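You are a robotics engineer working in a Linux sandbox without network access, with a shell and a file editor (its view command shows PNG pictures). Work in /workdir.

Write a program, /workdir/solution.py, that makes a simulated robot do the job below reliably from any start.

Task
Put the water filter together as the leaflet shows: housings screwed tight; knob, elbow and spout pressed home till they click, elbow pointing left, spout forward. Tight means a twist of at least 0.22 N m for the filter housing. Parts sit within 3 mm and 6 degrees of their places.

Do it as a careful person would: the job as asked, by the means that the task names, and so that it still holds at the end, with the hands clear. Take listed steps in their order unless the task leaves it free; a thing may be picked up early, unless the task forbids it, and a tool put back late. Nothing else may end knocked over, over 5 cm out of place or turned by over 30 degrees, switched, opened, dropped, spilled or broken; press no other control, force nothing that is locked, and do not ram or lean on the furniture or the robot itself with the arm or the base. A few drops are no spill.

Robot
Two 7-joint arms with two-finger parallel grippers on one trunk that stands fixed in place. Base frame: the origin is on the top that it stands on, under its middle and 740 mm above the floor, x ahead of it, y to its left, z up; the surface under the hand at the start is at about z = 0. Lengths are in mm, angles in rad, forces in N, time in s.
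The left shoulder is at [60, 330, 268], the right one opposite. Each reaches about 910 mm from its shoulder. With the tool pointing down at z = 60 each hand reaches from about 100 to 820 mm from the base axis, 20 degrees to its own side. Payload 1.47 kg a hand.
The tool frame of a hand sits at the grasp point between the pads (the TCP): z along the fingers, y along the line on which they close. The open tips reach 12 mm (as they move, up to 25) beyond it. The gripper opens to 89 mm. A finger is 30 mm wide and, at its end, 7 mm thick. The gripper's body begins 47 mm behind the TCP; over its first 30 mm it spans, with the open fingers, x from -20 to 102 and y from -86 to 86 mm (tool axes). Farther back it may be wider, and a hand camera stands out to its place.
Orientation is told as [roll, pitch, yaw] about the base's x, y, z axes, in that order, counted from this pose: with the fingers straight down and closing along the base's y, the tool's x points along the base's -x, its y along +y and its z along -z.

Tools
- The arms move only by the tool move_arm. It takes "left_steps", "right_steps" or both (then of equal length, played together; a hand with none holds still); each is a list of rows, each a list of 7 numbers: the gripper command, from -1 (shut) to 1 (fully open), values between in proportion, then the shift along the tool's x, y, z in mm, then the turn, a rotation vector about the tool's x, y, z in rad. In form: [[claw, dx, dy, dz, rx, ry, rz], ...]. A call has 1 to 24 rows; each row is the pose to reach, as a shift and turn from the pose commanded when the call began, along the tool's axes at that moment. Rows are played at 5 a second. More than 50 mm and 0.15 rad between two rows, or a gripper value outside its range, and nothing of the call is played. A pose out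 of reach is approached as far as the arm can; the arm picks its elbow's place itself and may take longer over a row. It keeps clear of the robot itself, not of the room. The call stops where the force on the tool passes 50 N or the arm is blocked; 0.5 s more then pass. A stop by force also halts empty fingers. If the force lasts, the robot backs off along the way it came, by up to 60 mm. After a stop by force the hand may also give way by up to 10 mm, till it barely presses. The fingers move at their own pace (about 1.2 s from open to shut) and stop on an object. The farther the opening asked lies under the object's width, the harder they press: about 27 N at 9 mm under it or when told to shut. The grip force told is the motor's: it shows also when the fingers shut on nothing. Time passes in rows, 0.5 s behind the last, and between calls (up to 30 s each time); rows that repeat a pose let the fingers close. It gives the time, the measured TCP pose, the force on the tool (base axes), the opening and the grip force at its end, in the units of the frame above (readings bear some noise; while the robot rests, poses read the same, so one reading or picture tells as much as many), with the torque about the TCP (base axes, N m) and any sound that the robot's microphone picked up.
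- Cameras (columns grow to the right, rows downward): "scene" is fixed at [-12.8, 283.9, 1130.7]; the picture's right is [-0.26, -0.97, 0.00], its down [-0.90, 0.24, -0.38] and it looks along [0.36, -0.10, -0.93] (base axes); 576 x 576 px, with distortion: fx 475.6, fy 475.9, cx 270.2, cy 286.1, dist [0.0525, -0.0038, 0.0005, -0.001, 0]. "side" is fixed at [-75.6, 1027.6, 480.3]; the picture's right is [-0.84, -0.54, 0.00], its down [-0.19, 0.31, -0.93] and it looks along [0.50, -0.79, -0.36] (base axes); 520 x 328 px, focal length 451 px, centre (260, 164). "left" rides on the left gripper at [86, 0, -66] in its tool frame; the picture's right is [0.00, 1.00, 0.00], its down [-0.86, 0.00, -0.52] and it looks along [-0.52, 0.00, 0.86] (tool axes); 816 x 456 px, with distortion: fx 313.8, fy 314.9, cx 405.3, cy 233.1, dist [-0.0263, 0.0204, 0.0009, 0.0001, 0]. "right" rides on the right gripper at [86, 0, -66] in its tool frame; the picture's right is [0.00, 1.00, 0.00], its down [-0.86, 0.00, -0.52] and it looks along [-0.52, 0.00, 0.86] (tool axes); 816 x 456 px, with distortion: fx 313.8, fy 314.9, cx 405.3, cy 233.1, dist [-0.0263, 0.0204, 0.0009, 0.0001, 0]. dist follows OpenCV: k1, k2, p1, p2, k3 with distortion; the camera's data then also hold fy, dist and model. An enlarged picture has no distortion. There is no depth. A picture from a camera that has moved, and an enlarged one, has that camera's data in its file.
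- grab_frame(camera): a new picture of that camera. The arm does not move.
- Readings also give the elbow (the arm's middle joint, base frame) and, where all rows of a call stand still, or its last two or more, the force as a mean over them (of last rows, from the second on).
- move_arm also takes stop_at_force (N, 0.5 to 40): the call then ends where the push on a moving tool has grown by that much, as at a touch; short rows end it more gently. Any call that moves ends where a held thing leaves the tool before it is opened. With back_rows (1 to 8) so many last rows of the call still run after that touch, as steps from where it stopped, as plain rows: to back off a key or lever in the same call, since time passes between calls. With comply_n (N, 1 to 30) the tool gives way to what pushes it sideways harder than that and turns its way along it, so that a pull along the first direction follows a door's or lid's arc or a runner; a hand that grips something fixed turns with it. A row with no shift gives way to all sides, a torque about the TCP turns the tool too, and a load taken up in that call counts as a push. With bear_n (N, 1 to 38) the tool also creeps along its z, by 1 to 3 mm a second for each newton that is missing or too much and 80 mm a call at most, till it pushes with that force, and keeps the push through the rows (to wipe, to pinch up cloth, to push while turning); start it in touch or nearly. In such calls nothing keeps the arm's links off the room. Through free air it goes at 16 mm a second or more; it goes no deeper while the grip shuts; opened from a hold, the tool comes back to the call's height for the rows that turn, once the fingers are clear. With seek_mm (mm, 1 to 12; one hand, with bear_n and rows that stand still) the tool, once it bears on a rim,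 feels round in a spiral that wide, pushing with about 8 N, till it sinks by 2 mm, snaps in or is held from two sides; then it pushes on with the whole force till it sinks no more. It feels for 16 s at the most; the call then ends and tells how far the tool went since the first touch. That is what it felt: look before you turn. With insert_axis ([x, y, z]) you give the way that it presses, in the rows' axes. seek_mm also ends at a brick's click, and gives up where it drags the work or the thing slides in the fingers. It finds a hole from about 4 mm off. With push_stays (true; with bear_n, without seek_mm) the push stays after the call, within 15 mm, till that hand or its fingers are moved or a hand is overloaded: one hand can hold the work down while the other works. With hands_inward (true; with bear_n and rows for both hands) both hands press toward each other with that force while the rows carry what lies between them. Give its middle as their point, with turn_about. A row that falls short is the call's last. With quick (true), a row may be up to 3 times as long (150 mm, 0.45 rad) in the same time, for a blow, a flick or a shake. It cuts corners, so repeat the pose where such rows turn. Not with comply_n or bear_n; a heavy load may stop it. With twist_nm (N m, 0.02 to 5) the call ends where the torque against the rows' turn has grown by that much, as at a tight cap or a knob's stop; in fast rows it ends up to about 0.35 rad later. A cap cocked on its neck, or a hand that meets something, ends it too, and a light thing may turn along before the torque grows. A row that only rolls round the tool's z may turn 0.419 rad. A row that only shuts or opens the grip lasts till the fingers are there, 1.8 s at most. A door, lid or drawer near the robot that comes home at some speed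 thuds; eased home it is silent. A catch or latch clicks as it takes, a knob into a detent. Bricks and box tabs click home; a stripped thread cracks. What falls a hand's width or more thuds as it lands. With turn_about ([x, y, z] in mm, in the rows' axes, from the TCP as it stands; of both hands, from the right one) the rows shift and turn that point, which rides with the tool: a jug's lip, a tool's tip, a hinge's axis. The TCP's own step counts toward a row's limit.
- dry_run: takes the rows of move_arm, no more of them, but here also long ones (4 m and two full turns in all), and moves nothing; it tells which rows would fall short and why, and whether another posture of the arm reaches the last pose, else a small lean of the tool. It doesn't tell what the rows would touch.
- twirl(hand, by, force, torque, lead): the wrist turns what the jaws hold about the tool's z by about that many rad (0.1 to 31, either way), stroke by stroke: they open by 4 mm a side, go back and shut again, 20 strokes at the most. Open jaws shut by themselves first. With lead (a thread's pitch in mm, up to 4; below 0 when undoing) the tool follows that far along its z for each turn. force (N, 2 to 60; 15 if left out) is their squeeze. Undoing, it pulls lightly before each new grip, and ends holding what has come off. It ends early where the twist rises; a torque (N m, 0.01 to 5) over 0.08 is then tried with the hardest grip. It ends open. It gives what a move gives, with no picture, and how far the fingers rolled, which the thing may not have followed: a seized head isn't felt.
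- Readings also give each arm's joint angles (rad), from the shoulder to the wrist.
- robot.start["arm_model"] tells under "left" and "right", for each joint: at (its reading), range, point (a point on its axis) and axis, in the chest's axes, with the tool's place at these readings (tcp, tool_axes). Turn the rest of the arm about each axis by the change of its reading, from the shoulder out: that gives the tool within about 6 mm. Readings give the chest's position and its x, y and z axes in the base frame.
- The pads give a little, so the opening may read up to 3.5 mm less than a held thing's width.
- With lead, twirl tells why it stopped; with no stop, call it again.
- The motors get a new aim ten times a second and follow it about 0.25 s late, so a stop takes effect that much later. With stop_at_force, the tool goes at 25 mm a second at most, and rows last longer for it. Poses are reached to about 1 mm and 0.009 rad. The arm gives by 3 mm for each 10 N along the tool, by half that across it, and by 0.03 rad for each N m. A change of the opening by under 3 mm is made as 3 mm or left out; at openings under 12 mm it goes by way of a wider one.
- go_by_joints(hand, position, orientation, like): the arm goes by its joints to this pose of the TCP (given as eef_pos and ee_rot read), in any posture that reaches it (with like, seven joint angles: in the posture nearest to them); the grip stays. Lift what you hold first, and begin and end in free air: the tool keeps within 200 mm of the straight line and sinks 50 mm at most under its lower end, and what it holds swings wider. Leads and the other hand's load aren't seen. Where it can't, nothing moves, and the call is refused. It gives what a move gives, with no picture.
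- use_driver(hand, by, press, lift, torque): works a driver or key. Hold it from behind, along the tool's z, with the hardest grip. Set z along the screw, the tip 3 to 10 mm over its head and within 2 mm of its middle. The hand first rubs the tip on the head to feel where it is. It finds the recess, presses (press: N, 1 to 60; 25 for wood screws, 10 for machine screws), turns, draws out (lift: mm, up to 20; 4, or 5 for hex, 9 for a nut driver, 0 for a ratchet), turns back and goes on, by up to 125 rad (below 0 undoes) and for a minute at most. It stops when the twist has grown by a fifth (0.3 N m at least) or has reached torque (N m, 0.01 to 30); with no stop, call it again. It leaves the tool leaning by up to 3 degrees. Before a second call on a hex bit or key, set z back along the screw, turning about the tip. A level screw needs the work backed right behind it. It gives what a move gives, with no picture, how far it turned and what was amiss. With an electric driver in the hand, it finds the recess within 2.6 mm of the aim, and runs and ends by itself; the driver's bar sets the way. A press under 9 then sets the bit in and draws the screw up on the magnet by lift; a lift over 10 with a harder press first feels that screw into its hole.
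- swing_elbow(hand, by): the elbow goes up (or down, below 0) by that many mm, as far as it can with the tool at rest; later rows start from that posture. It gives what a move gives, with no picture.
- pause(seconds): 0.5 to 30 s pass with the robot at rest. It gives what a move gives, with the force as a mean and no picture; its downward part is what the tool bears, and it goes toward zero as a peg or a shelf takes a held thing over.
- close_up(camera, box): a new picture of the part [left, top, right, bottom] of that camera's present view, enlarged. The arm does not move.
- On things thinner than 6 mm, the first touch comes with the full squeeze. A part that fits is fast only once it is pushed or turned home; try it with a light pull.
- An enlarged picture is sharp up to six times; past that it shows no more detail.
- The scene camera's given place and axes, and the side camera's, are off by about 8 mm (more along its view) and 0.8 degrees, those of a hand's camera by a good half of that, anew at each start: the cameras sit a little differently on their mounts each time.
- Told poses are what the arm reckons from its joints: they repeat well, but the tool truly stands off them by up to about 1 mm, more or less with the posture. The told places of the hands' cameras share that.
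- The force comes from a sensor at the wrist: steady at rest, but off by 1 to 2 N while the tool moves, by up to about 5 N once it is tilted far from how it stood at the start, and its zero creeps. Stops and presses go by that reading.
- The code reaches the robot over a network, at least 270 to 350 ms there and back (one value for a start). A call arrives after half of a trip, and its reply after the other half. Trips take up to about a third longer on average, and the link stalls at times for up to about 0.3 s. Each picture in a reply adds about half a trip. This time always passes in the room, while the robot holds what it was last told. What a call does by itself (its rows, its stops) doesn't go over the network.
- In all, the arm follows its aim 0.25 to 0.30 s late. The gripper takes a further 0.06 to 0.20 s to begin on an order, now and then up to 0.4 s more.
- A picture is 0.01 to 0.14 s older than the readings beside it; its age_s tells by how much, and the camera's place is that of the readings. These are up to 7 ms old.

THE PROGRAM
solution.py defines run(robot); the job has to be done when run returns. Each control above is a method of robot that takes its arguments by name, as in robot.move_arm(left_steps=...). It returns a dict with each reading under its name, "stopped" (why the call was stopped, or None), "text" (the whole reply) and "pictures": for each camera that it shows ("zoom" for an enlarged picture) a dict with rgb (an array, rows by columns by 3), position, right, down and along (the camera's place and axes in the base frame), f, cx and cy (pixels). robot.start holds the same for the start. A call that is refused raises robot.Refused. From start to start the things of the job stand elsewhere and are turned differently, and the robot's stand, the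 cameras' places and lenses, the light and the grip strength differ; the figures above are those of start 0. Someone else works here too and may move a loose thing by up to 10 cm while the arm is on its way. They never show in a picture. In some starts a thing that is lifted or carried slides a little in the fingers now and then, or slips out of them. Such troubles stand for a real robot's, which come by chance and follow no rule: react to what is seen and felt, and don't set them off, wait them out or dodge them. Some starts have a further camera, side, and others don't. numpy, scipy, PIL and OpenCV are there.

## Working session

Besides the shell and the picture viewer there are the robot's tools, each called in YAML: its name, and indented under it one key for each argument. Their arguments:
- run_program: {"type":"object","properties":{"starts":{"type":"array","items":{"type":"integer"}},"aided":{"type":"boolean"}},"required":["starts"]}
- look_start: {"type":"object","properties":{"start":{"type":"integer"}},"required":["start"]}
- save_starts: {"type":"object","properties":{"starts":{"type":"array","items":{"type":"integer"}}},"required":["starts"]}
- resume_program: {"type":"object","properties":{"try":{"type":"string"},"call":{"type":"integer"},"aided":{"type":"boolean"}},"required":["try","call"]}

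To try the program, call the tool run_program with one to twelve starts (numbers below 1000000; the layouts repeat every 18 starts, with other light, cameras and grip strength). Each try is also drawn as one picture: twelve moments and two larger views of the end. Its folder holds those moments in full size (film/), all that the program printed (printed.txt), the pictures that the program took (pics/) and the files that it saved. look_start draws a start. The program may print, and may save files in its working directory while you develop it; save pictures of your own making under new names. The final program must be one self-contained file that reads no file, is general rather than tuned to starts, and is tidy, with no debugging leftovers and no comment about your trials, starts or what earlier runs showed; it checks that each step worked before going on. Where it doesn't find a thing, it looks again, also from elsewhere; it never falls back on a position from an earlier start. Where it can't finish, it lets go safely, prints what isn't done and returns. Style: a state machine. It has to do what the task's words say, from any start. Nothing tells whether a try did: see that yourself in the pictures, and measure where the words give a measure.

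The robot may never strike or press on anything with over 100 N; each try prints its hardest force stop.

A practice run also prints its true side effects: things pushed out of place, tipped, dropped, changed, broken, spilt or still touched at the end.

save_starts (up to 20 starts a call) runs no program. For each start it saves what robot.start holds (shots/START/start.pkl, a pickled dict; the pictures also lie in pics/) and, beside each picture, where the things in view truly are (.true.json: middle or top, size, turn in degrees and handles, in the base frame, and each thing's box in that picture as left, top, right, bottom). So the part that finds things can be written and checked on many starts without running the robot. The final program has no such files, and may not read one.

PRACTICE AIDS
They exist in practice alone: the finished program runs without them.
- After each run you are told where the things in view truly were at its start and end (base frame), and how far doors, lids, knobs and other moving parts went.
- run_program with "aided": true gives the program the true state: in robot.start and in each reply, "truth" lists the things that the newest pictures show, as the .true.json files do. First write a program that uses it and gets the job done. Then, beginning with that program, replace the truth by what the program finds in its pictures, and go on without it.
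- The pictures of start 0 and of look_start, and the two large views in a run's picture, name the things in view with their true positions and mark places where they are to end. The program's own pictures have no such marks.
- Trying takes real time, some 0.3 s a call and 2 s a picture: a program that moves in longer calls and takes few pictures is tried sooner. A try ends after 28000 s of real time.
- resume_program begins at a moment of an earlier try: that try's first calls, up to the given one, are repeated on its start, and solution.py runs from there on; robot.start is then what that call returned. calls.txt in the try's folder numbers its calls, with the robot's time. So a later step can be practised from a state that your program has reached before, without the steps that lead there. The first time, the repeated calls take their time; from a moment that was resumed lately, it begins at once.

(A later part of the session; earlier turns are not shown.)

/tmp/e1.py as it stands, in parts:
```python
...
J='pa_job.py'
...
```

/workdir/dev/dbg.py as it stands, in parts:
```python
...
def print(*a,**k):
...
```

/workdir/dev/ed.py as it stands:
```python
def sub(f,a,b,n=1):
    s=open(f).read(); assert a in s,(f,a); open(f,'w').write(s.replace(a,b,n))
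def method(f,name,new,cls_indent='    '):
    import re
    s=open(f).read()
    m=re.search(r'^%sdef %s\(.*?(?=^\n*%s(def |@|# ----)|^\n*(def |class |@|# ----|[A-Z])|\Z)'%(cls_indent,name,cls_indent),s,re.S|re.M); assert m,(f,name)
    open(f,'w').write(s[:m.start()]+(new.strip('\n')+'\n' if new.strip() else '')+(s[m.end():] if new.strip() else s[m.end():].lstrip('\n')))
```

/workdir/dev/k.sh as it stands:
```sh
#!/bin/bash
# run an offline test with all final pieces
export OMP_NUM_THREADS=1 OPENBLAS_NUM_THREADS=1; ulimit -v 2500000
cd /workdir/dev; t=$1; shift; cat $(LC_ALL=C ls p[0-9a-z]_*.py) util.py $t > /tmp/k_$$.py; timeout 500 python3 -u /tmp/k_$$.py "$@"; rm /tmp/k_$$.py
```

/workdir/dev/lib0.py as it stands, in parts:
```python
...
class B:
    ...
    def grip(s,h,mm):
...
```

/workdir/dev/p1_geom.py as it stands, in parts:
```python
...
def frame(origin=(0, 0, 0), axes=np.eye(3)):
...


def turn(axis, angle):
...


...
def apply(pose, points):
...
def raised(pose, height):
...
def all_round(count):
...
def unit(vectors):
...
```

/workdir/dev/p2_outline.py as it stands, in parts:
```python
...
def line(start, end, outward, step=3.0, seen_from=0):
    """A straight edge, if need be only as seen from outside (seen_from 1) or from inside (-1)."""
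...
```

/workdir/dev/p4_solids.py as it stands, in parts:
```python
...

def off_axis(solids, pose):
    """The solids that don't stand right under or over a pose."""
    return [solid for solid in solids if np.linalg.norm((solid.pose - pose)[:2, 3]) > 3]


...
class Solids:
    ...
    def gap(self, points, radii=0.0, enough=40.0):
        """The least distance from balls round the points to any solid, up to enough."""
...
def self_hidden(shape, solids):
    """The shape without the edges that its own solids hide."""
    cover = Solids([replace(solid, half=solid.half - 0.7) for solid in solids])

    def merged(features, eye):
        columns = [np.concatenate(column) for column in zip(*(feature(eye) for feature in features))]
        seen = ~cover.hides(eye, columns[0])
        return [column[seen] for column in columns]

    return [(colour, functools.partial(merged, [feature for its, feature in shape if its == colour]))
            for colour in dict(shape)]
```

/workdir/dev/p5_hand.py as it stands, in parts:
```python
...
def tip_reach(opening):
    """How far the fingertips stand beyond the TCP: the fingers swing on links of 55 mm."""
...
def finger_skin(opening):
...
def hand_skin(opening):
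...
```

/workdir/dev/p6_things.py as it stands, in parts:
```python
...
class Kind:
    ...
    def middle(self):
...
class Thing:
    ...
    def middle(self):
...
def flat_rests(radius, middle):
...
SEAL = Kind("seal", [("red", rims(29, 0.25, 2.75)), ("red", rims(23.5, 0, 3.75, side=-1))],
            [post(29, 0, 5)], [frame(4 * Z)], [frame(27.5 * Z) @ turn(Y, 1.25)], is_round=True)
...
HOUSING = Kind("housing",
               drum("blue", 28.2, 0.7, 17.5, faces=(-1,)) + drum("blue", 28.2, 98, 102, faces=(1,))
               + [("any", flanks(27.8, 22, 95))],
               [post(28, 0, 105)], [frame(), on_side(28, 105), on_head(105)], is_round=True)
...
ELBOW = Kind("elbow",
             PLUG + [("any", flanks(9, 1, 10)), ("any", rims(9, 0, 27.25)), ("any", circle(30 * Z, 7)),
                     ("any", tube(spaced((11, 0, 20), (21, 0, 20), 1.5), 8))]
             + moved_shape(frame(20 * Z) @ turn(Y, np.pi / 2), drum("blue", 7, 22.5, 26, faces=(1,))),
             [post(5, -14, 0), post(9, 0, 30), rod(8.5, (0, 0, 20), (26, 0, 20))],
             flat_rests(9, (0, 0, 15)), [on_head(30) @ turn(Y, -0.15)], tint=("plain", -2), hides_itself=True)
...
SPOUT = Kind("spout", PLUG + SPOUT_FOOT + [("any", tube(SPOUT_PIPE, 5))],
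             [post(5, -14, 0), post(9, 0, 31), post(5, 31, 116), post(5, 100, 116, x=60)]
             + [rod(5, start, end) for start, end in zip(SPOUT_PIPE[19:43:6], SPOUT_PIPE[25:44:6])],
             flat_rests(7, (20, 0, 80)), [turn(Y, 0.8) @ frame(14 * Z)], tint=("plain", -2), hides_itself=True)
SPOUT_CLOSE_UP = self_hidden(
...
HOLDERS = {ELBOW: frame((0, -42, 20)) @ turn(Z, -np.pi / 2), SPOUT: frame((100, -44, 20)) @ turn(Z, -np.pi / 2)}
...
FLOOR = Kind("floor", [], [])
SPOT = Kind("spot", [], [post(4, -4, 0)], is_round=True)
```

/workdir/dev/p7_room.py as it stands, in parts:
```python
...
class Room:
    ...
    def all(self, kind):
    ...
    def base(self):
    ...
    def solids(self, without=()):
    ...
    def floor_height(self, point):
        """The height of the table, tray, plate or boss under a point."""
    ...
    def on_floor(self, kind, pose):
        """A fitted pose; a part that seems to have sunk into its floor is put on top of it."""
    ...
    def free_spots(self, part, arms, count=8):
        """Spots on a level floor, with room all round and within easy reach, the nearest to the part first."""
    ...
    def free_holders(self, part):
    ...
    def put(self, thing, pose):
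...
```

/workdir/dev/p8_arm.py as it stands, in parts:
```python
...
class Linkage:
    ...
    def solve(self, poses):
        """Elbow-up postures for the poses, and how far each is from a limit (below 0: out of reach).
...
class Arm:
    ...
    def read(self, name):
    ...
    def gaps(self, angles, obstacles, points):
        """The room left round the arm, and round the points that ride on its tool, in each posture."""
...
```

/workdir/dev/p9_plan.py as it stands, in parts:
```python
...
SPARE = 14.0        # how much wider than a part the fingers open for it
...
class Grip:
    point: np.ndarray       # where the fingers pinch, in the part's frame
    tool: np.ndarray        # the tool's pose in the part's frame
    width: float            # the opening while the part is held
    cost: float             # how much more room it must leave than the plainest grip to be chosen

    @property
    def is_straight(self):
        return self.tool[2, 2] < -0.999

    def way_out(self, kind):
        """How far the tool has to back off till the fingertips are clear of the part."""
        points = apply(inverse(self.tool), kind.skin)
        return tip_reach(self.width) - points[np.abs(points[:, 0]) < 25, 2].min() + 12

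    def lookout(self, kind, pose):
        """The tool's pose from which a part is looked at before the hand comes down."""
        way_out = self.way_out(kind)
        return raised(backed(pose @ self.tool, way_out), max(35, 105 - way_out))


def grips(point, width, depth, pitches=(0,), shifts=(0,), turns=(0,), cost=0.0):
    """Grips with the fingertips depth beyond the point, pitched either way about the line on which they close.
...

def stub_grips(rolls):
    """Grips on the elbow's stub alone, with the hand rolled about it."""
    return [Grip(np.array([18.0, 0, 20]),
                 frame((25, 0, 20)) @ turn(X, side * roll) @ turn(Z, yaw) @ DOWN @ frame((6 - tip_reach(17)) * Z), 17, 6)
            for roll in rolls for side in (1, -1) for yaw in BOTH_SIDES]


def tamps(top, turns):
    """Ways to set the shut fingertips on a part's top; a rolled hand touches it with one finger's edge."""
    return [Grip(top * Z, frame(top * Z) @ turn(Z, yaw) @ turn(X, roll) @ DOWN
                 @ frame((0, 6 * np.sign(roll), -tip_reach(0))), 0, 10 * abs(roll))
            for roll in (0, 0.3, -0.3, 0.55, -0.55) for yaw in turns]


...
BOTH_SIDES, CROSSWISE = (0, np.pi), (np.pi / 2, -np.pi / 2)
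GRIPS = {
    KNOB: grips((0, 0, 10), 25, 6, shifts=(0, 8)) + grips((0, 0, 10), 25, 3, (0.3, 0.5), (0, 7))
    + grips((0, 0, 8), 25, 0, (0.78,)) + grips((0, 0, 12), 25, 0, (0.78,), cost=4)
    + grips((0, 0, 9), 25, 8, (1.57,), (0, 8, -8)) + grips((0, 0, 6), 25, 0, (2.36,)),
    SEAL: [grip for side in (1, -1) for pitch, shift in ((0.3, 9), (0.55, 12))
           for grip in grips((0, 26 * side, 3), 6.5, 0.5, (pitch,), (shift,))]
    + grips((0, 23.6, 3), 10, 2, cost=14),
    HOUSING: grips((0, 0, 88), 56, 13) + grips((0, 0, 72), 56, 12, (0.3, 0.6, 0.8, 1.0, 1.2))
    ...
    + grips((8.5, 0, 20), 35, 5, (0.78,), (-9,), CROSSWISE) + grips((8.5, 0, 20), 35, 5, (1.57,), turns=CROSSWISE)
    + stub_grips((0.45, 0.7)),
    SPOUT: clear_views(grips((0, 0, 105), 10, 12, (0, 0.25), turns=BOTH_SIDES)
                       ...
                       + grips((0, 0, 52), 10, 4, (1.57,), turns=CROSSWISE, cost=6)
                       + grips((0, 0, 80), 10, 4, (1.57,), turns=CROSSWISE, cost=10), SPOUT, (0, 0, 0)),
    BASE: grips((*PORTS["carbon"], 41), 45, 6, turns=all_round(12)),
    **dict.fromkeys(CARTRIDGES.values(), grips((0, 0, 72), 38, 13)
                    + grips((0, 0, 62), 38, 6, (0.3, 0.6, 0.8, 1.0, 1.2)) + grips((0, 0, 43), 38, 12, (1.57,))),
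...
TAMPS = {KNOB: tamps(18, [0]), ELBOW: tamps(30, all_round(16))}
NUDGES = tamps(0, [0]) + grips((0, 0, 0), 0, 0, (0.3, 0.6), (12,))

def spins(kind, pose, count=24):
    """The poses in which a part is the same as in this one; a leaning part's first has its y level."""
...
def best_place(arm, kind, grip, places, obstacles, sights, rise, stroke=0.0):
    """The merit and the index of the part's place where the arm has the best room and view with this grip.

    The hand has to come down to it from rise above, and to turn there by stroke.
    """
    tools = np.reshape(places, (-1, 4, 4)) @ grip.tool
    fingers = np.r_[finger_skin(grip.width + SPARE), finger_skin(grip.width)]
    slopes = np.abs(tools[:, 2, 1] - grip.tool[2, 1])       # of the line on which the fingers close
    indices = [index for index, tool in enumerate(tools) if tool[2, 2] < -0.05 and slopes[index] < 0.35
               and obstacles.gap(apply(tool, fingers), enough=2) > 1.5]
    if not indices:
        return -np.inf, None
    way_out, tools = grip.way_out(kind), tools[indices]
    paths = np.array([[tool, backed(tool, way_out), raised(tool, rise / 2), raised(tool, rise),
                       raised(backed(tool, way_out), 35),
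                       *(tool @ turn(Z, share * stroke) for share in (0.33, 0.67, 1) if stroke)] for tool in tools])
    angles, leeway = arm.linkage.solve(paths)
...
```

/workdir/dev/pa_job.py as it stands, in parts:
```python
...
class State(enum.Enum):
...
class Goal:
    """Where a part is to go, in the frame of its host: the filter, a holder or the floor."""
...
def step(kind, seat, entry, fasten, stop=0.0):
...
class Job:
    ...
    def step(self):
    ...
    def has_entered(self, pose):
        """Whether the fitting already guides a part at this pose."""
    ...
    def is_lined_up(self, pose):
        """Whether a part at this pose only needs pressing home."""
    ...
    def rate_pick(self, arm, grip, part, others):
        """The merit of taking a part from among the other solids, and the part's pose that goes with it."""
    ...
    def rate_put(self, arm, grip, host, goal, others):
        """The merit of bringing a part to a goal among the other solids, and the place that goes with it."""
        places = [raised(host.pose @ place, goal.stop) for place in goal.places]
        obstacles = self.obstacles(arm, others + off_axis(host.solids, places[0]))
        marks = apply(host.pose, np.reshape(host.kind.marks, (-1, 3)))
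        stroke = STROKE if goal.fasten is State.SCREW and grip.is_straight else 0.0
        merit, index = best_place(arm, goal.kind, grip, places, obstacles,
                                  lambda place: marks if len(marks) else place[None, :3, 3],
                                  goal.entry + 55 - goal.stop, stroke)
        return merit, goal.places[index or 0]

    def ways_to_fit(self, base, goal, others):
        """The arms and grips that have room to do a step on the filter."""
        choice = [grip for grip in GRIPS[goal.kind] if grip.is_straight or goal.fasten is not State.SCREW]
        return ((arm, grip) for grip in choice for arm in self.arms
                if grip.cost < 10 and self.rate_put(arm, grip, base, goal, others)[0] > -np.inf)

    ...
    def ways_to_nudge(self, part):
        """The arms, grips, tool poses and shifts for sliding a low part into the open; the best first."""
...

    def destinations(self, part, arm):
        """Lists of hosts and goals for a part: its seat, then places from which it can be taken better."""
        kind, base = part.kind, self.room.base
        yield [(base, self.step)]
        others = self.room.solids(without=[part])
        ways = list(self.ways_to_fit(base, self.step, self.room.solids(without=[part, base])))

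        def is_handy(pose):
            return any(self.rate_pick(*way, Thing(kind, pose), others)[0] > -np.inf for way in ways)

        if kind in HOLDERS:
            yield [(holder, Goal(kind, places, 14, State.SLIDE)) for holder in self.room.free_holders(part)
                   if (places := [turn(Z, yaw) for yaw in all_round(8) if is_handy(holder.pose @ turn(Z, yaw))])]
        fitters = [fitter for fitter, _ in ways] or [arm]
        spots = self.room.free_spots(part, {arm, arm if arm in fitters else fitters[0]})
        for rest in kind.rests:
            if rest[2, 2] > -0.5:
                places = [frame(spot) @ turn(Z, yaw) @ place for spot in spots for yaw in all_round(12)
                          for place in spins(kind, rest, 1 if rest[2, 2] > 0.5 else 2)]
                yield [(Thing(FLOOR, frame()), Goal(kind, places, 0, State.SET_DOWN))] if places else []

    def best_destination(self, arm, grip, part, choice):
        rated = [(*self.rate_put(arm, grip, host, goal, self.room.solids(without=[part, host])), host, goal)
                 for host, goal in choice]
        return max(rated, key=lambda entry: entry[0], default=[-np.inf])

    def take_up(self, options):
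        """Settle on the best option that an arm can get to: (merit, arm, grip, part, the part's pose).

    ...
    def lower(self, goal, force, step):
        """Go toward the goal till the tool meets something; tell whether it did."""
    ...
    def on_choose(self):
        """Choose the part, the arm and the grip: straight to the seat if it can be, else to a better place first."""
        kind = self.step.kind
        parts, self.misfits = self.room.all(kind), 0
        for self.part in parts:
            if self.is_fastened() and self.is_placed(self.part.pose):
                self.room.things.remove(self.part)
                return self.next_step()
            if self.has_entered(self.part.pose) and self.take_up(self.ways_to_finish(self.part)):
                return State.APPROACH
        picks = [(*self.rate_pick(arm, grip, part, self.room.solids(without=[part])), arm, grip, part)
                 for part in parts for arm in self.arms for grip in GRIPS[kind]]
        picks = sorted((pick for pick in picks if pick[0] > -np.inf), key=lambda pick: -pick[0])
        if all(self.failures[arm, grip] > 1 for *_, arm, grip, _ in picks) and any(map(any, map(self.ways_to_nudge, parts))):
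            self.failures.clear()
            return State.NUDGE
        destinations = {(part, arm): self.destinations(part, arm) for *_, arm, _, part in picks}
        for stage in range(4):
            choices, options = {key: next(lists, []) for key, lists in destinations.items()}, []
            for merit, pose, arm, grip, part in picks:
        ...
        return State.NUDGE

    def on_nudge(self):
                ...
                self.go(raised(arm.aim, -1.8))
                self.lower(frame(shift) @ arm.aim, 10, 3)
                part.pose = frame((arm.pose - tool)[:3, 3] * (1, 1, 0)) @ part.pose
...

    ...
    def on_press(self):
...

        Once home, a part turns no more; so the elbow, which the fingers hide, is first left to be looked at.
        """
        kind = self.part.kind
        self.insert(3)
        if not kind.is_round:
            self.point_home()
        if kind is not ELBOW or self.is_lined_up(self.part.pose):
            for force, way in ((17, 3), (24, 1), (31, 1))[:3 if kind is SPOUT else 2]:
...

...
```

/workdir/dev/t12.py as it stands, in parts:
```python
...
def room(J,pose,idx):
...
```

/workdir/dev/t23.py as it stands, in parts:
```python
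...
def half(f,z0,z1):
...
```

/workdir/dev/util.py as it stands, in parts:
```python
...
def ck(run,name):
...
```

```bash
cd /workdir/dev; cat > e_tmp.py <<'E'
from ed import *
f='p9_plan.py'
sub(f,'''plainest grip to be chosen
''','''plainest grip to be chosen
    is_makeshift: bool = False      # only good for laying the part down elsewhere
''')
sub(f,'''def stub_grips(rolls):''','''def makeshifts(point, width, ways, closing):
    """Grips on a part that has fallen awkwardly: the fingers come along one of the ways and close along a line."""
    return [Grip(np.array(point, float),
                 frame(point, np.c_[np.cross(y, way), y, way]) @ frame((5 - tip_reach(width)) * Z), width, 20, True)
            for way in ways for y in (closing, -closing)]


def stub_grips(rolls):''')
sub(f,'''    + grips((0, 23.6, 3), 10, 2, cost=14),''','''    + grips((0, 23.6, 3), 10, 2, cost=14) + makeshifts((26, 0, 2), 4.8, [-X], Z),''')
sub(f,'''    + stub_grips((0.45, 0.7)),''','''    + grips((8.5, 0, 20), 35, -4, (2.36,), turns=CROSSWISE) + stub_grips((0.45, 0.7))
    + makeshifts((26, 0, 20), 17, (Y, -Y), Z) + makeshifts((0, 0, -5), 18, (Y, -Y), X),''')
sub(f,'''cost=10), SPOUT, (0, 0, 0)),''','''cost=10), SPOUT, (0, 0, 0))
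    + makeshifts((30, 0, 145), 10, (Y, -Y), Z) + makeshifts((60, 0, 105), 10, (Y, -Y), X)
    + makeshifts((0, 0, 102), 10, (Y, -Y), X),''')
sub(f,'''    slopes = np.abs(tools[:, 2, 1] - grip.tool[2, 1])       # of the line on which the fingers close''','''    slopes = np.abs(tools[:, 2, 1] - grip.tool[2, 1] * (not grip.is_makeshift))     # of the fingers' closing line''')
sub(f,'''slopes[index] < 0.35''','''slopes[index] < 0.6''')
f='pa_job.py'
sub(f,'''        places = [raised(host.pose @ place, goal.stop) for place in goal.places]
''','''        if grip.is_makeshift and host.kind is not FLOOR:
            return -np.inf, goal.places[0]
        places = [raised(host.pose @ place, goal.stop) for place in goal.places]
''')
method(f,'destinations','''
    def destinations(self, part, arm):
        """Lists of hosts and goals for a part: its seat, then places from which it can be taken better."""
        kind, seat = part.kind, [(self.room.base, self.step)]
        yield seat
        others = self.room.solids(without=[part])
        ways = list(self.ways_to_fit(*seat[0], self.room.solids(without=[part, self.room.base])))

        def goals(host, places, entry, fasten):
            """The goal of those places from which the part could be taken on in one of the ways."""
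            places = [place for place in places if kind not in HOLDERS
                      or any(self.rate_pick(*way, Thing(kind, host.pose @ place), others)[0] > -np.inf for way in ways)]
            return [(host, Goal(kind, places, entry, fasten))] if places else []

        if kind in HOLDERS:
            holders = [goal for holder in self.room.free_holders(part)
                       for goal in goals(holder, [turn(Z, yaw) for yaw in all_round(8)], 14, State.SLIDE)]
            yield holders
            ways = [way for way in itertools.product(self.arms, GRIPS[kind])
                    if self.best_destination(*way, part, seat + holders)[0] > -np.inf]
        fitters = [fitter for fitter, _ in ways] or [arm]
        spots = self.room.free_spots(part, {arm, arm if arm in fitters else fitters[0]})
        for rest in kind.rests + kind.leans:
            if rest[2, 2] > -0.5:
                places = [frame(spot) @ turn(Z, yaw) @ place for spot in spots for yaw in all_round(12)
                          for place in spins(kind, rest, 1 if rest[2, 2] > 0.5 else 2)]
                yield goals(Thing(FLOOR, frame()), places, 0, State.SET_DOWN)
''')
sub(f,'''        Once home, a part turns no more; so the elbow, which the fingers hide, is first left to be looked at.
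        """
        kind = self.part.kind
''','''        Once home, a part turns no more; so the elbow, which the fingers hide, is first left to be looked at,
        and so is a spout that they hold from the side.
        """
        kind = self.part.kind
        may_be_astray = kind is ELBOW or kind is SPOUT and abs(self.grip.tool[1, 1]) < 0.9
''')
sub(f,'''        if kind is not ELBOW or self.is_lined_up(self.part.pose):''','''        if not may_be_astray or self.is_lined_up(self.part.pose):''')
sub(f,'''self.lower(frame(shift) @ arm.aim, 10, 3)''','''self.lower(frame(shift) @ arm.aim, 20, 3)''')
E
python3 e_tmp.py; cat > t64.py <<'E'
def chain(J,verbose=True):
    J.park=lambda a:None; J.failures.clear(); out=[]; t0=time.time()
    for _ in range(5):
        st=J.on_choose()
        if st is not State.APPROACH:
            w=[next(J.ways_to_nudge(p),None) for p in J.room.all(J.step.kind)]; w=[x for x in w if x]
            if not w: out.append('NONE'); break
            out.append('nudge%s'%w[0][3][:2].round()); p=J.room.all(J.step.kind)[0]; p.pose=J.room.on_floor(p.kind,frame(w[0][3])@p.pose); continue
        part=J.part; J.room.things.remove(part)
        for choice in J.destinations(part,J.arm):
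            m,*c=J.best_destination(J.arm,J.grip,part,choice)
            if m>-np.inf: break
        else: out.append('noput'); break
        place,host,goal=c
        out.append('%s%d>%s'%(J.arm.name[0],GRIPS[part.kind].index(J.grip),host.kind.name))
        if goal is J.step: out.append('OK'); break
        pose=host.pose@place
        if part.kind is SEAL and pose[2,2]<.9: pose=frame((*pose[:2,3],J.room.floor_height(pose[:3,3])))
        J.room.put(part,pose)
    return ' '.join(out)+' (%.0fs)'%(time.time()-t0)
def P(x,y,z,*e): return frame((x,y,z),Rotation.from_euler('xyz',e,degrees=True).as_matrix())
if sys.argv[1]!='mc':
  C={'a':('412','1003',None),'b':('404','1019',None),'c':('405','967',None),'d':('411','981',P(483.04,-512.87,33.13,-178.43,11.18,89.41)),
   'e':('413','1140',P(405.32,-196.62,13.5,-1.67,43.86,101.75)),'f':('411','1299',None),'g':('400','487',P(465.39,276.2,27.,-2.82,56.44,49.16)),
   'h':('407','338',P(584.88,-104.94,29.08,82.51,87.32,177.17)),'i':('400','1315',None),'j':('400','147',None),'k':('407','908',P(341.1,-125.22,16.37,178.34,89.88,-155.54))}
  for k in sys.argv[1]:
    s,call,pose=C[k]; J=ck('036_start'+s,call+'_'); kind=J.step.kind
    if pose is not None:
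        J.room.things=[t for t in J.room.things if t.kind is not kind]+[Thing(kind,J.room.on_floor(kind,pose))]
    print(k,s,kind.name,[t.middle.round() for t in J.room.all(kind)],chain(J))
E
(./k.sh t64.py abcde > /tmp/o1 2>&1 & ./k.sh t64.py fghijk > /tmp/o2 2>&1; wait; cat /tmp/o1 /tmp/o2)
```

```text
a 412 elbow [array([ 599., -198.,    9.])] r15>floor r11>holder r0>base OK (38s)
b 404 elbow [array([ 527., -331.,   10.])] nudge[70.  0.] r17>floor r13>holder r0>base OK (28s)
c 405 spout [array([ 453., -350.,   11.])] nudge[70.  0.] r9>holder r0>base OK (11s)
d 411 elbow [array([ 483., -506.,   26.])] nudge[-25.   0.] nudge[-25.   0.] nudge[25.  0.] nudge[-25.   0.] nudge[25.  0.] (9s)
e 413 spout [array([ 390., -131.,   46.])] NONE (0s)
f 411 spout [array([ 379., -317.,   36.])] NONE (9s)
g 400 seal [array([467., 278.,  29.])] l1>floor l0>floor l0>floor l0>floor l0>floor (11s)
h 407 seal [array([ 585., -102.,   29.])] nudge[-23. -10.] nudge[-25.   0.] l10>floor r0>base OK (16s)
i 400 housing [array([ 714., -211.,   27.])] NONE (0s)
j 400 knob [array([ 248., -329.,   13.])] NONE (1s)
k 407 carbon cartridge [array([ 380., -106.,   19.])] r10>base OK (1s)
```

```bash
cd /workdir/dev; cat > t65.py <<'E'
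exec(open('/workdir/dev/t64.py').read().split("if sys.argv[1]!=")[0])
C={'a':('412','1003',None),'b':('404','1019',None),'c':('405','967',None),'d':('411','981',P(483.04,-512.87,33.13,-178.43,11.18,89.41)),
   'e':('413','1140',P(405.32,-196.62,13.5,-1.67,43.86,101.75)),'f':('411','1299',None),'g':('400','487',P(465.39,276.2,27.,-2.82,56.44,49.16)),
   'h':('407','338',P(584.88,-104.94,29.08,82.51,87.32,177.17)),'i':('400','1315',None),'j':('400','147',None),'k':('407','908',P(341.1,-125.22,16.37,178.34,89.88,-155.54))}
for k in sys.argv[1]:
    s,call,pose=C[k]; J=ck('036_start'+s,call+'_'); kind=J.step.kind; R=J.room
    if pose is not None: R.things=[t for t in R.things if t.kind is not kind]+[Thing(kind,R.on_floor(kind,pose))]
    part=R.all(kind)[0]; print('==',k,kind.name,part.pose[:3,3],part.pose[:3,2],[(t.kind.name[:5],t.middle[:2].round()) for t in R.things if np.linalg.norm(t.middle-part.middle)<260])
    named=[('fix',R.fixtures)]+[(t.kind.name[:5],t.solids) for t in R.things if t is not part]
    if k=='g': print([(a.name,GRIPS[kind].index(g)) for a,g in J.ways_to_fit(R.base,J.step,R.solids(without=[part,R.base]))],J.seat[:3,3]); continue
    for i,g in enumerate(GRIPS[kind]):
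        best=None
        for pl in spins(kind,part.pose):
            tool=pl@g.tool; sl=abs(tool[2,1]-g.tool[2,1]*(not g.is_makeshift))
            if tool[2,2]<-.05 and sl<.6:
                F=apply(tool,np.r_[finger_skin(g.width+SPARE),finger_skin(g.width)]); H=apply(tool,hand_skin(g.width+SPARE))
                a=min((round(Solids(so).gap(F),1),n) for n,so in named); b=min((round(Solids(so).gap(H),1),n) for n,so in named)
                if best is None or b>best[1]: best=(a,b,[round(float(arm.linkage.solve(tool)[1][0]),2) for arm in J.arms],round(tool[2,2],2))
        if best and best[1][0]>-12: print('  ',i,g.point,g.cost.__round__(1),best)
E
./k.sh t65.py bcdefghij
```

```text
== b elbow [ 522.77 -342.07   10.1 ] [ 0.93  0.35 -0.02] [('tray', array([ 342., -402.])), ('holde', array([ 334., -443.])), ('holde', array([ 431., -466.])), ('base', array([496., -94.])), ('spout', array([ 425., -492.])), ('elbow', array([ 527., -331.]))]
   14 [ 8.5  0.  20. ] 15.7 ((0.3, 'tray'), (6.2, 'tray'), [-1.0, 0.95], np.float64(-1.0))
   17 [ 8.5  0.  20. ] 15.7 ((0.3, 'tray'), (6.2, 'tray'), [-1.0, 0.2], np.float64(-1.0))
   18 [ 8.5  0.  20. ] 23.6 ((-0.9, 'tray'), (2.2, 'tray'), [-1.0, 0.22], np.float64(-0.72))
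   32 [26.  0. 20.] 20 ((-0.4, 'tray'), (-0.4, 'tray'), [-1.0, 0.93], np.float64(-1.0))
   33 [26.  0. 20.] 20 ((-0.4, 'tray'), (-0.4, 'tray'), [-1.0, 0.93], np.float64(-1.0))
   36 [ 0.  0. -5.] 20 ((-1.4, 'tray'), (-1.4, 'tray'), [-1.0, 0.21], np.float64(-1.0))
   37 [ 0.  0. -5.] 20 ((-1.4, 'tray'), (-1.4, 'tray'), [-1.0, 0.87], np.float64(-1.0))
== c spout [ 444.54 -277.45   12.58] [ 0.48 -0.88 -0.01] [('tray', array([ 327., -276.])), ('holde', array([ 328., -318.])), ('holde', array([ 428., -316.])), ('spout', array([ 453., -350.]))]
   12 [ 0.  0. 20.] 15.7 ((-3.3, 'holde'), (-3.3, 'holde'), [-1.0, 0.6], np.float64(-1.0))
   13 [ 0.  0. 20.] 15.7 ((-3.3, 'holde'), (-3.3, 'holde'), [-1.0, 0.6], np.float64(-1.0))
   15 [ 0.  0. 52.] 16.5 ((-10.0, 'tray'), (-10.0, 'tray'), [-1.0, 0.3], np.float64(-0.7))
   18 [ 0.  0. 52.] 21.7 ((-1.2, 'tray'), (-1.2, 'tray'), [-1.0, 0.65], np.float64(-1.0))
   19 [ 0.  0. 52.] 21.7 ((-1.2, 'tray'), (-1.2, 'tray'), [-1.0, 0.65], np.float64(-1.0))
   22 [ 0.  0. 80.] 25.7 ((-1.1, 'tray'), (-1.1, 'tray'), [-1.0, 0.7], np.float64(-1.0))
   23 [ 0.  0. 80.] 25.7 ((-1.1, 'tray'), (-1.1, 'tray'), [-1.0, 0.7], np.float64(-1.0))
   25 [ 30.   0. 145.] 20 ((5.2, 'tray'), (5.2, 'tray'), [-1.0, 0.76], np.float64(-1.0))
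   26 [ 30.   0. 145.] 20 ((5.2, 'tray'), (5.2, 'tray'), [-1.0, 0.71], np.float64(-1.0))
   29 [ 60.   0. 105.] 20 ((-11.8, 'tray'), (-11.8, 'tray'), [-1.0, 0.58], np.float64(-1.0))
   30 [ 60.   0. 105.] 20 ((-11.8, 'tray'), (-11.8, 'tray'), [-1.0, 0.58], np.float64(-1.0))
   33 [  0.   0. 102.] 20 ((-0.7, 'tray'), (-0.7, 'tray'), [-1.0, 0.75], np.float64(-1.0))
   34 [  0.   0. 102.] 20 ((-0.7, 'tray'), (-0.7, 'tray'), [-1.0, 0.75], np.float64(-1.0))
== d elbow [ 483.04 -512.87   35.27] [-0.03 -0.19 -0.98] [('tray', array([ 353., -557.])), ('holde', array([ 351., -599.])), ('holde', array([ 451., -604.])), ('base', array([ 517., -303.])), ('spout', array([ 450., -631.])), ('elbow', array([ 483., -506.]))]
== e spout [ 405.32 -196.62   16.94] [-0.17  0.67  0.72] [('tray', array([ 341., -285.])), ('holde', array([ 342., -327.])), ('holde', array([ 442., -326.])), ('base', array([513., -18.])), ('spout', array([ 390., -131.]))]
   2 [  0.   0. 105.] 2.5 ((-5.9, 'base'), (-7.8, 'base'), [0.92, 0.58], np.float64(-0.87))
   5 [  0.   0. 120.] 6.5 ((-7.5, 'base'), (-7.5, 'base'), [0.88, 0.58], np.float64(-0.87))
   7 [  0.   0. 120.] 9.0 ((0.1, 'base'), (0.1, 'base'), [1.02, 0.76], np.float64(-0.96))
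== f spout [ 405.35 -385.17   39.22] [ 0.02  1.   -0.03] [('tray', array([ 353., -557.])), ('base', array([ 522., -302.])), ('spout', array([ 379., -317.]))]
   27 [ 30.   0. 145.] 20 ((40.0, 'base'), (31.4, 'base'), [0.97, 0.3], np.float64(-1.0))
   28 [ 30.   0. 145.] 20 ((40.0, 'base'), (31.4, 'base'), [1.28, 0.4], np.float64(-1.0))
== g seal [465.39 276.2   27.17] [0.51 0.66 0.55] [('leafl', array([638., 344.])), ('tray', array([348., 277.])), ('sedim', array([456., 241.])), ('miner', array([358., 223.])), ('carbo', array([270., 229.])), ('seal', array([467., 278.]))]
[] [ 333.49 -315.67   35.47]
== h seal [ 584.88 -104.94   29.08] [-0.08  1.    0.01] [('base', array([ 438., -257.])), ('sedim', array([356.,  -8.])), ('seal', array([ 585., -102.]))]
   9 [26.  0.  2.] 20 ((-9.9, 'leafl'), (-9.9, 'leafl'), [1.39, 0.84], np.float64(-0.71))
   10 [26.  0.  2.] 20 ((-8.0, 'leafl'), (-8.0, 'leafl'), [0.44, 0.2], np.float64(-0.26))
== i housing [ 715.14 -263.78   28.54] [-0.02  1.   -0.02] [('housi', array([ 714., -211.]))]
== j knob [ 248.15 -329.55    3.94] [0.   0.01 1.  ] [('tray', array([ 340., -382.])), ('holde', array([ 340., -424.])), ('holde', array([ 440., -426.])), ('housi', array([ 232., -373.])), ('housi', array([ 340., -325.])), ('housi', array([ 440., -325.])), ('spout', array([ 440., -452.])), ('elbow', array([ 339., -429.])), ('knob', array([ 248., -329.]))]
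   0 [ 0.  0. 10.] 0.0 ((-2.1, 'housi'), (-2.1, 'housi'), [1.07, -1.0], np.float64(-1.0))
   1 [ 0.  0. 10.] 2.4 ((5.9, 'housi'), (1.1, 'housi'), [0.99, -1.0], np.float64(-1.0))
   2 [ 0.  0. 10.] 2.4 ((5.9, 'housi'), (1.1, 'housi'), [1.09, -1.0], np.float64(-1.0))
   3 [ 0.  0. 10.] 3.0 ((-9.0, 'housi'), (-9.0, 'housi'), [-1.0, -1.0], np.float64(-0.96))
   4 [ 0.  0. 10.] 3.0 ((-9.0, 'housi'), (-9.0, 'housi'), [-1.0, 0.07], np.float64(-0.96))
   5 [ 0.  0. 10.] 5.1 ((-2.1, 'housi'), (-2.1, 'housi'), [0.57, -1.0], np.float64(-0.96))
   6 [ 0.  0. 10.] 5.1 ((-2.1, 'housi'), (-2.1, 'housi'), [0.57, -1.0], np.float64(-0.96))
   7 [ 0.  0. 10.] 5.0 ((-9.0, 'housi'), (-9.0, 'housi'), [1.31, 0.2], np.float64(-0.87))
   8 [ 0.  0. 10.] 5.0 ((-9.0, 'housi'), (-9.0, 'housi'), [1.18, 0.2], np.float64(-0.87))
   9 [ 0.  0. 10.] 7.1 ((-8.8, 'housi'), (-8.8, 'housi'), [-1.0, 0.07], np.float64(-0.88))
   10 [ 0.  0. 10.] 7.1 ((-8.8, 'housi'), (-8.8, 'housi'), [-1.0, 0.12], np.float64(-0.88))
   13 [ 0.  0. 12.] 11.8 ((-6.7, 'housi'), (-6.7, 'housi'), [0.99, 0.2], np.float64(-0.71))
   14 [ 0.  0. 12.] 11.8 ((-6.7, 'housi'), (-6.7, 'housi'), [1.33, 0.39], np.float64(-0.71))
```

```bash
cd /workdir/dev; grep -A12 '"name": "[a-z ]*tray' ../shots/0/pics/000_scene.true.json | tr -d ' \n' | cut -c1-400; echo; cat > t66.py <<'E'
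J=ck('036_start400','487_CHOOSE'); print(J.room.base.pose[:3,3],J.seat[:3,3],[g.kind.name for g in J.steps],J.step.places[0][:3,3])
J=ck('036_start400','1315_'); R=J.room; part=R.all(HOUSING); print([p.middle for p in part]); part=part[0]
print([(t.kind.name,t.pose[:3,3].round()) for t in R.things])
points, others = part.skin, R.solids(without=[part])
top = min(points[points[:, 2] > points[:, 2].max() - 1.5], key=lambda point: np.linalg.norm(point - part.middle)); print(top,np.ptp(points[:,2]),J.has_entered(part.pose))
others = [replace(solid, half=solid.half + 4 * (solid.half.min() > 15 and not solid.is_floor)) for solid in others]
for arm in J.arms:
    for i,g in enumerate(NUDGES):
        print(arm.name,i,J.rate_pick(arm,g,Thing(SPOT,frame(top)),others)[0], max(Solids(others).gap(apply(p@g.tool,hand_skin(14))) for p in spins(SPOT,frame(top))))
J=ck('036_start405','967_'); part=J.room.all(SPOUT)[0]; arm=J.arms[1]
D=list(J.destinations(part,arm)); print([[(h.kind.name,len(g.places)) for h,g in d] for d in D])
for i in (25,26): print(J.rate_pick(arm,GRIPS[SPOUT][i],part,J.room.solids(without=[part]))[0],[J.best_destination(arm,GRIPS[SPOUT][i],part,d)[0] for d in D])
E
./k.sh t66.py
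```

```text
{"time_s":0.0,"things":[{"name":"waterfilterbase","centre":[492.0,80.0,31.0],"size":[330.0,126.0,62.0],"yaw":93.0,"tilt":0,"foot_top_z":[0.0,62.0],"box":[223,220,358,299]},{"name":"rubberseal","centre":[234.0,473.0,15.0],"size":[58.0,58.0,5.0],"yaw":0.0,"tilt":0,"foot_top_z":[12.0,17.0],"box":[143,381,169,408]},{"name":"sedimentcartridge","centre":[434.0,364.0,47.0],"size":[38.0,38.0,86.0],"yaw":0

[ 248.22 -329.48    4.12] [ 333.49 -315.67   35.47] ['seal', 'sediment cartridge', 'carbon cartridge', 'mineral cartridge', 'housing', 'housing', 'housing', 'elbow', 'spout'] [85. 14. 32.]
[array([ 714.27, -211.3 ,   27.38])]
[('wall', array([741.,   0.,   0.])), ('leaflet', array([545., 343.,  -0.])), ('tray', array([348., 277.,  -0.])), ('tray', array([ 340., -382.,   -0.])), ('holder', array([ 340., -424.,   20.])), ('holder', array([ 440., -426.,   20.])), ('base', array([ 248., -329.,    4.])), ('base', array([431., -62.,  -0.])), ('spout', array([ 439., -422.,   19.])), ('elbow', array([ 341., -421.,   18.])), ('housing', array([ 715., -264.,   29.]))]
[ 718.22 -210.63   55.09] 57.73123156660027 False
left 0 -inf -39.222953013781535
left 1 -inf -24.470064742977
left 2 -inf -24.470064742977
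left 3 -inf -4.477011879203019
left 4 -inf -4.477011879203019
left 5 -inf -39.222953013781535
left 6 -inf -21.690058154699614
left 7 -inf -26.368458821821037
left 8 -inf -9.72310517920232
right 0 -inf -39.222953013781535
right 1 -inf -24.470064742977
right 2 -inf -24.470064742977
right 3 -inf -4.477011879203019
right 4 -inf -4.477011879203019
right 5 -inf -39.222953013781535
right 6 -inf -21.690058154699614
right 7 -inf -26.368458821821037
right 8 -inf -9.72310517920232
[[('base', 1)], [('holder', 8), ('holder', 8)], [], [], [('floor', 74)]]
-3.1652065216632206 [-inf, -inf, -inf, -inf, -inf]
-3.165206521662869 [-inf, -inf, -inf, -inf, -inf]
```

```bash
cd /workdir/dev; cat > e_tmp.py <<'E'
from ed import *
sub('p6_things.py','flat_rests(7, (20, 0, 80))','flat_rests(8.5, (20, 0, 80))')
f='p9_plan.py'
sub(f,'4.8, [-X], Z)','5, [-X], Z)')
sub(f,'''    + grips((8.5, 0, 20), 35, -4, (2.36,), turns=CROSSWISE) + stub_grips((0.45, 0.7))
    + makeshifts((26, 0, 20), 17, (Y, -Y), Z) + makeshifts((0, 0, -5), 18, (Y, -Y), X),''','''    + stub_grips((0.45, 0.7)) + makeshifts((26, 0, 20), 17, (Y, -Y), Z) + makeshifts((0, 0, -5), 18, (Y, -Y), X)
    + makeshifts((0, 0, -1), 18, (unit(Z + Y), unit(Z - Y)), X),''')
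sub(f,'''def tamps(top, turns):''','''def tamps(top, turns, rolls=(0.3, 0.55)):''')
sub(f,'''for roll in (0, 0.3, -0.3, 0.55, -0.55) for yaw in turns]''','''for roll in (0, *rolls, *np.negative(rolls)) for yaw in turns]''')
sub(f,'''NUDGES = tamps(0, [0]) + grips((0, 0, 0), 0, 0, (0.3, 0.6), (12,))''','''NUDGES = tamps(0, [0], (0.3, 0.55, 0.8)) + grips((0, 0, 0), 0, 0, (0.3, 0.6), (12,))''')
sub('p4_solids.py','''def off_axis(''','''def slimmed(solids, by):
    return [replace(solid, half=np.maximum(solid.half - by, 0.5)) for solid in solids]


def off_axis(''')
sub('p4_solids.py','''Solids([replace(solid, half=solid.half - 0.7) for solid in solids])''','''Solids(slimmed(solids, 0.7))''')
f='pa_job.py'
sub(f,'''raised(host.pose @ place, goal.stop) for place in goal.places]''','''raised(host.pose @ place, goal.stop + 8 * grip.is_makeshift) for place in goal.places]''')
sub(f,'''    def ways_to_fit(self,''','''    def ways_to_pick(self, parts, give):
        """The merits, poses, arms, grips and parts of all picks, if the fingers may brush things by give."""
        picks = [(*self.rate_pick(arm, grip, part, slimmed(self.room.solids(without=[part]), give)), arm, grip, part)
                 for part in parts for arm in self.arms for grip in GRIPS[part.kind]]
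        return sorted((pick for pick in picks if pick[0] > -np.inf), key=lambda pick: -pick[0])

    def ways_to_fit(self,''')
sub(f,'''        picks = [(*self.rate_pick(arm, grip, part, self.room.solids(without=[part])), arm, grip, part)
                 for part in parts for arm in self.arms for grip in GRIPS[kind]]
        picks = sorted((pick for pick in picks if pick[0] > -np.inf), key=lambda pick: -pick[0])
''','''        picks = self.ways_to_pick(parts, 0) or self.ways_to_pick(parts, 2.5)
''')
E
python3 e_tmp.py; sed -i "s/    if pose is not None:$/    J.room.things=[t for t in J.room.things if not (t.kind.name=='base' and t.pose[2,3]>3)]\n    if pose is not None:/" t64.py; (./k.sh t64.py bcde > /tmp/o1 2>&1 & ./k.sh t64.py fghij > /tmp/o2 2>&1; wait; cat /tmp/o1 /tmp/o2)
```

```text
b 404 elbow [array([ 527., -331.,   10.])] r14>floor r13>holder r0>base OK (23s)
c 405 spout [array([ 453., -350.,   11.])] r26>floor r15>holder r0>base OK (24s)
d 411 elbow [array([ 483., -506.,   26.])] r34>floor r11>holder r0>base OK (25s)
e 413 spout [array([ 390., -131.,   46.])] r7>base OK (0s)
f 411 spout [array([ 379., -317.,   36.])] r27>floor r16>holder r0>base OK (18s)
g 400 seal [array([467., 278.,  29.])] l1>base OK (2s)
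h 407 seal [array([ 585., -102.,   29.])] nudge[-23. -10.] r10>floor r4>base OK (16s)
i 400 housing [array([ 714., -211.,   27.])] NONE (1s)
j 400 knob [array([ 248., -329.,   13.])] l1>base OK (2s)
```

```bash
cd /workdir/dev; cat > t66.py <<'E'
J=ck('036_start400','1315_'); R=J.room; part=R.all(HOUSING)[0]
points, others = part.skin, R.solids(without=[part])
top = min(points[points[:, 2] > points[:, 2].max() - 1.5], key=lambda point: np.linalg.norm(point - part.middle))
others = [replace(solid, half=solid.half + 4 * (solid.half.min() > 15 and not solid.is_floor)) for solid in others]
for arm in J.arms[1:]:
    for i,g in enumerate(NUDGES):
        b=max(spins(SPOT,frame(top)),key=lambda p:Solids(others).gap(apply(p@g.tool,hand_skin(14)))); T=b@g.tool
        print(arm.name,i,J.rate_pick(arm,g,Thing(SPOT,frame(top)),others)[0], Solids(others).gap(apply(T,hand_skin(14))),[arm.linkage.solve(x)[1] for x in (T,raised(T,110))],arm.gaps(arm.linkage.solve(T)[0],Solids(others),hand_skin(14)))
E
./k.sh t66.py; sed -n 1,110p p8_arm.py
```

```text
right 0 -inf -39.222953013781535 [array([1.21]), array([1.09])] [-39.22]
right 1 -inf -24.470064742977 [array([1.41]), array([1.56])] [-24.47]
right 2 -inf -4.477011879203019 [array([1.27]), array([1.28])] [-4.48]
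right 3 -inf -0.6535260185054312 [array([0.96]), array([1.21])] [-0.65]
right 4 -inf -24.470064742977 [array([1.21]), array([1.24])] [-24.47]
right 5 -inf -4.477011879203019 [array([0.77]), array([1.06])] [-4.48]
right 6 -inf -0.6535260185054312 [array([0.52]), array([0.2])] [-0.65]
right 7 -inf -39.222953013781535 [array([1.23]), array([1.19])] [-39.22]
right 8 -inf -21.690058154699614 [array([0.2]), array([0.2])] [-21.69]
right 9 -inf -26.368458821821037 [array([1.4]), array([1.54])] [-26.37]
right 10 -inf -9.72310517920232 [array([0.82]), array([0.41])] [-9.72]

# --------------------------------------------------------------------------------------
# The arms
# --------------------------------------------------------------------------------------


class Setback(Exception):
    """A step did not go as it should."""


class NoWay(Setback):
    """An arm cannot get to a pose."""


class Linkage:
    """An arm's kinematics, for many postures at once."""

    def __init__(self, model, chest):
        self.home = np.array(model["at"])
        self.low, self.high = np.array(model["range"]).T
        self.points = apply(chest, model["point"])
        self.axes = unit(np.array(model["axis"]) @ chest[:3, :3].T)
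        self.tool = chest @ frame(model["tcp"], Rotation.from_matrix(np.transpose(model["tool_axes"])).as_matrix())
        self.shoulder = self.points[0]

    def forward(self, angles):
        """The tool's poses, and each joint's place and axis."""
        angles = np.atleast_2d(angles)
        chain, points, axes = np.tile(np.eye(4), (len(angles), 1, 1)), [], []
        for point, axis, change in zip(self.points, self.axes, (angles - self.home).T):
            points.append(chain[:, :3, :3] @ point + chain[:, :3, 3])
            axes.append(chain[:, :3, :3] @ axis)
            joint = np.tile(np.eye(4), (len(angles), 1, 1))
            joint[:, :3, :3] = Rotation.from_rotvec(change[:, None] * axis).as_matrix()
            joint[:, :3, 3] = point - joint[:, :3, :3] @ point
            chain = chain @ joint
        return chain @ self.tool, np.stack(points, 1), np.stack(axes, 1)

    def solve(self, poses):
        """Elbow-up postures for the poses, and how far each is from a limit (below 0: out of reach).

        The elbow swings aside only as far as it takes to keep the last joint off its stops.
        """
        poses = np.reshape(poses, (-1, 4, 4))
        wrist = poses[:, :3, 3] - 240 * poses[:, :3, 2] - self.shoulder
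        angles = np.tile([0.0, 0.0, 0.0, 1.8, 0.0, 1.3, 0.0], (len(poses), 1))
        angles[:, 0] = np.arctan2(wrist[:, 1], wrist[:, 0]) * self.axes[0, 2]
        misses, slopes = self.misses(angles, poses)
        angles[:, 6] = np.sum(misses[:, 3:] * slopes[:, 6, 3:], 1)
        angles, leeway = self.settle(angles, poses, fixed=2)
        most = self.high[6] - 0.2
        if (cramped := np.abs(angles[:, 6]) > most).any():
            angles[:, 6] = np.clip(angles[:, 6], -most, most)
            angles[cramped], leeway[cramped] = self.settle(angles[cramped], poses[cramped], fixed=6)
        return angles, leeway

    def misses(self, angles, poses):
        """The shift and turn that each posture lacks, and how each joint moves the tool."""
        tool, points, axes = self.forward(angles)
        twist = Rotation.from_matrix(poses[:, :3, :3] @ tool[:, :3, :3].transpose(0, 2, 1)).as_rotvec()
        return (np.c_[(poses[:, :3, 3] - tool[:, :3, 3]) / 300, twist],
                np.concatenate([np.cross(axes, tool[:, None, :3, 3] - points) / 300, axes], 2))

    def settle(self, angles, poses, fixed):
        """Damped least squares, with one joint held."""
        for _ in range(30):
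            misses, slopes = self.misses(angles, poses)
            slopes[:, fixed] = 0
            step = np.linalg.solve(slopes @ slopes.transpose(0, 2, 1) + 1e-3 * np.eye(7),
                                   slopes @ misses[..., None])[..., 0]
            angles = angles + step / np.maximum(np.abs(step).max(1, keepdims=True) / 0.4, 1)
            angles[:, 3] = np.clip(angles[:, 3], 0.05, 3.14)
        angles = (angles + np.pi) % (2 * np.pi) - np.pi
        leeway = np.minimum(angles - self.low, self.high - angles).min(1)
        return angles, np.where(np.linalg.norm(misses, axis=1) < 3e-3, leeway, -1.0)

    def bones(self, angles):
        """The tool's poses, and the shoulder, elbow, wrist and flange of each posture."""
        tool, points, _ = self.forward(angles)
        return tool, points[:, [0, 3, 5, 6]]


class Arm:
    LINK_RADIUS = 62.0
    BERTH = 60.0        # that the other arm has to give it
    LEVERS = np.array([550, 550, 350, 450, 250, 300, 110])     # mm of travel for a rad of each joint

    def __init__(self, robot, name, readings, sounds, fixtures):
        self.robot, self.name, self.readings, self.sounds = robot, name, readings, sounds
        chest = frame(readings["chest position"], np.transpose(readings["chest axes"]))
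        self.linkage = Linkage(readings["arm_model"][name], chest)
        self.side = np.sign(self.linkage.shoulder[1])
        self.mount = CAMERA_MOUNT
        self.claw = 1.0
        self.aim = self.pose        # the pose that the motors were last told
        self.lens = readings["pictures"][name]
        over_shoulder = frame(self.linkage.shoulder * (1, 1, 0) + 400 * Z)
        asides = [over_shoulder @ turn(Z, angle * self.side) @ frame(380 * X) @ turn(Z, np.pi) @ DOWN
                  for angle in (1.45, 1.15, 1.8, 0.85)]
        postures = self.linkage.solve(asides)[0]
        roomiest = np.argmax(self.gaps(postures, Solids(fixtures), hand_skin(FULL_OPENING)))
        self.parking, self.parked = asides[roomiest], postures[roomiest]

    def read(self, name):
        return np.array(self.readings[f"{self.name}_{name}"], float)

    @property
    def pose(self):
        return frame(self.read("eef_pos"), Rotation.from_euler("xyz", self.read("ee_rot")).as_matrix()) @ DOWN
```

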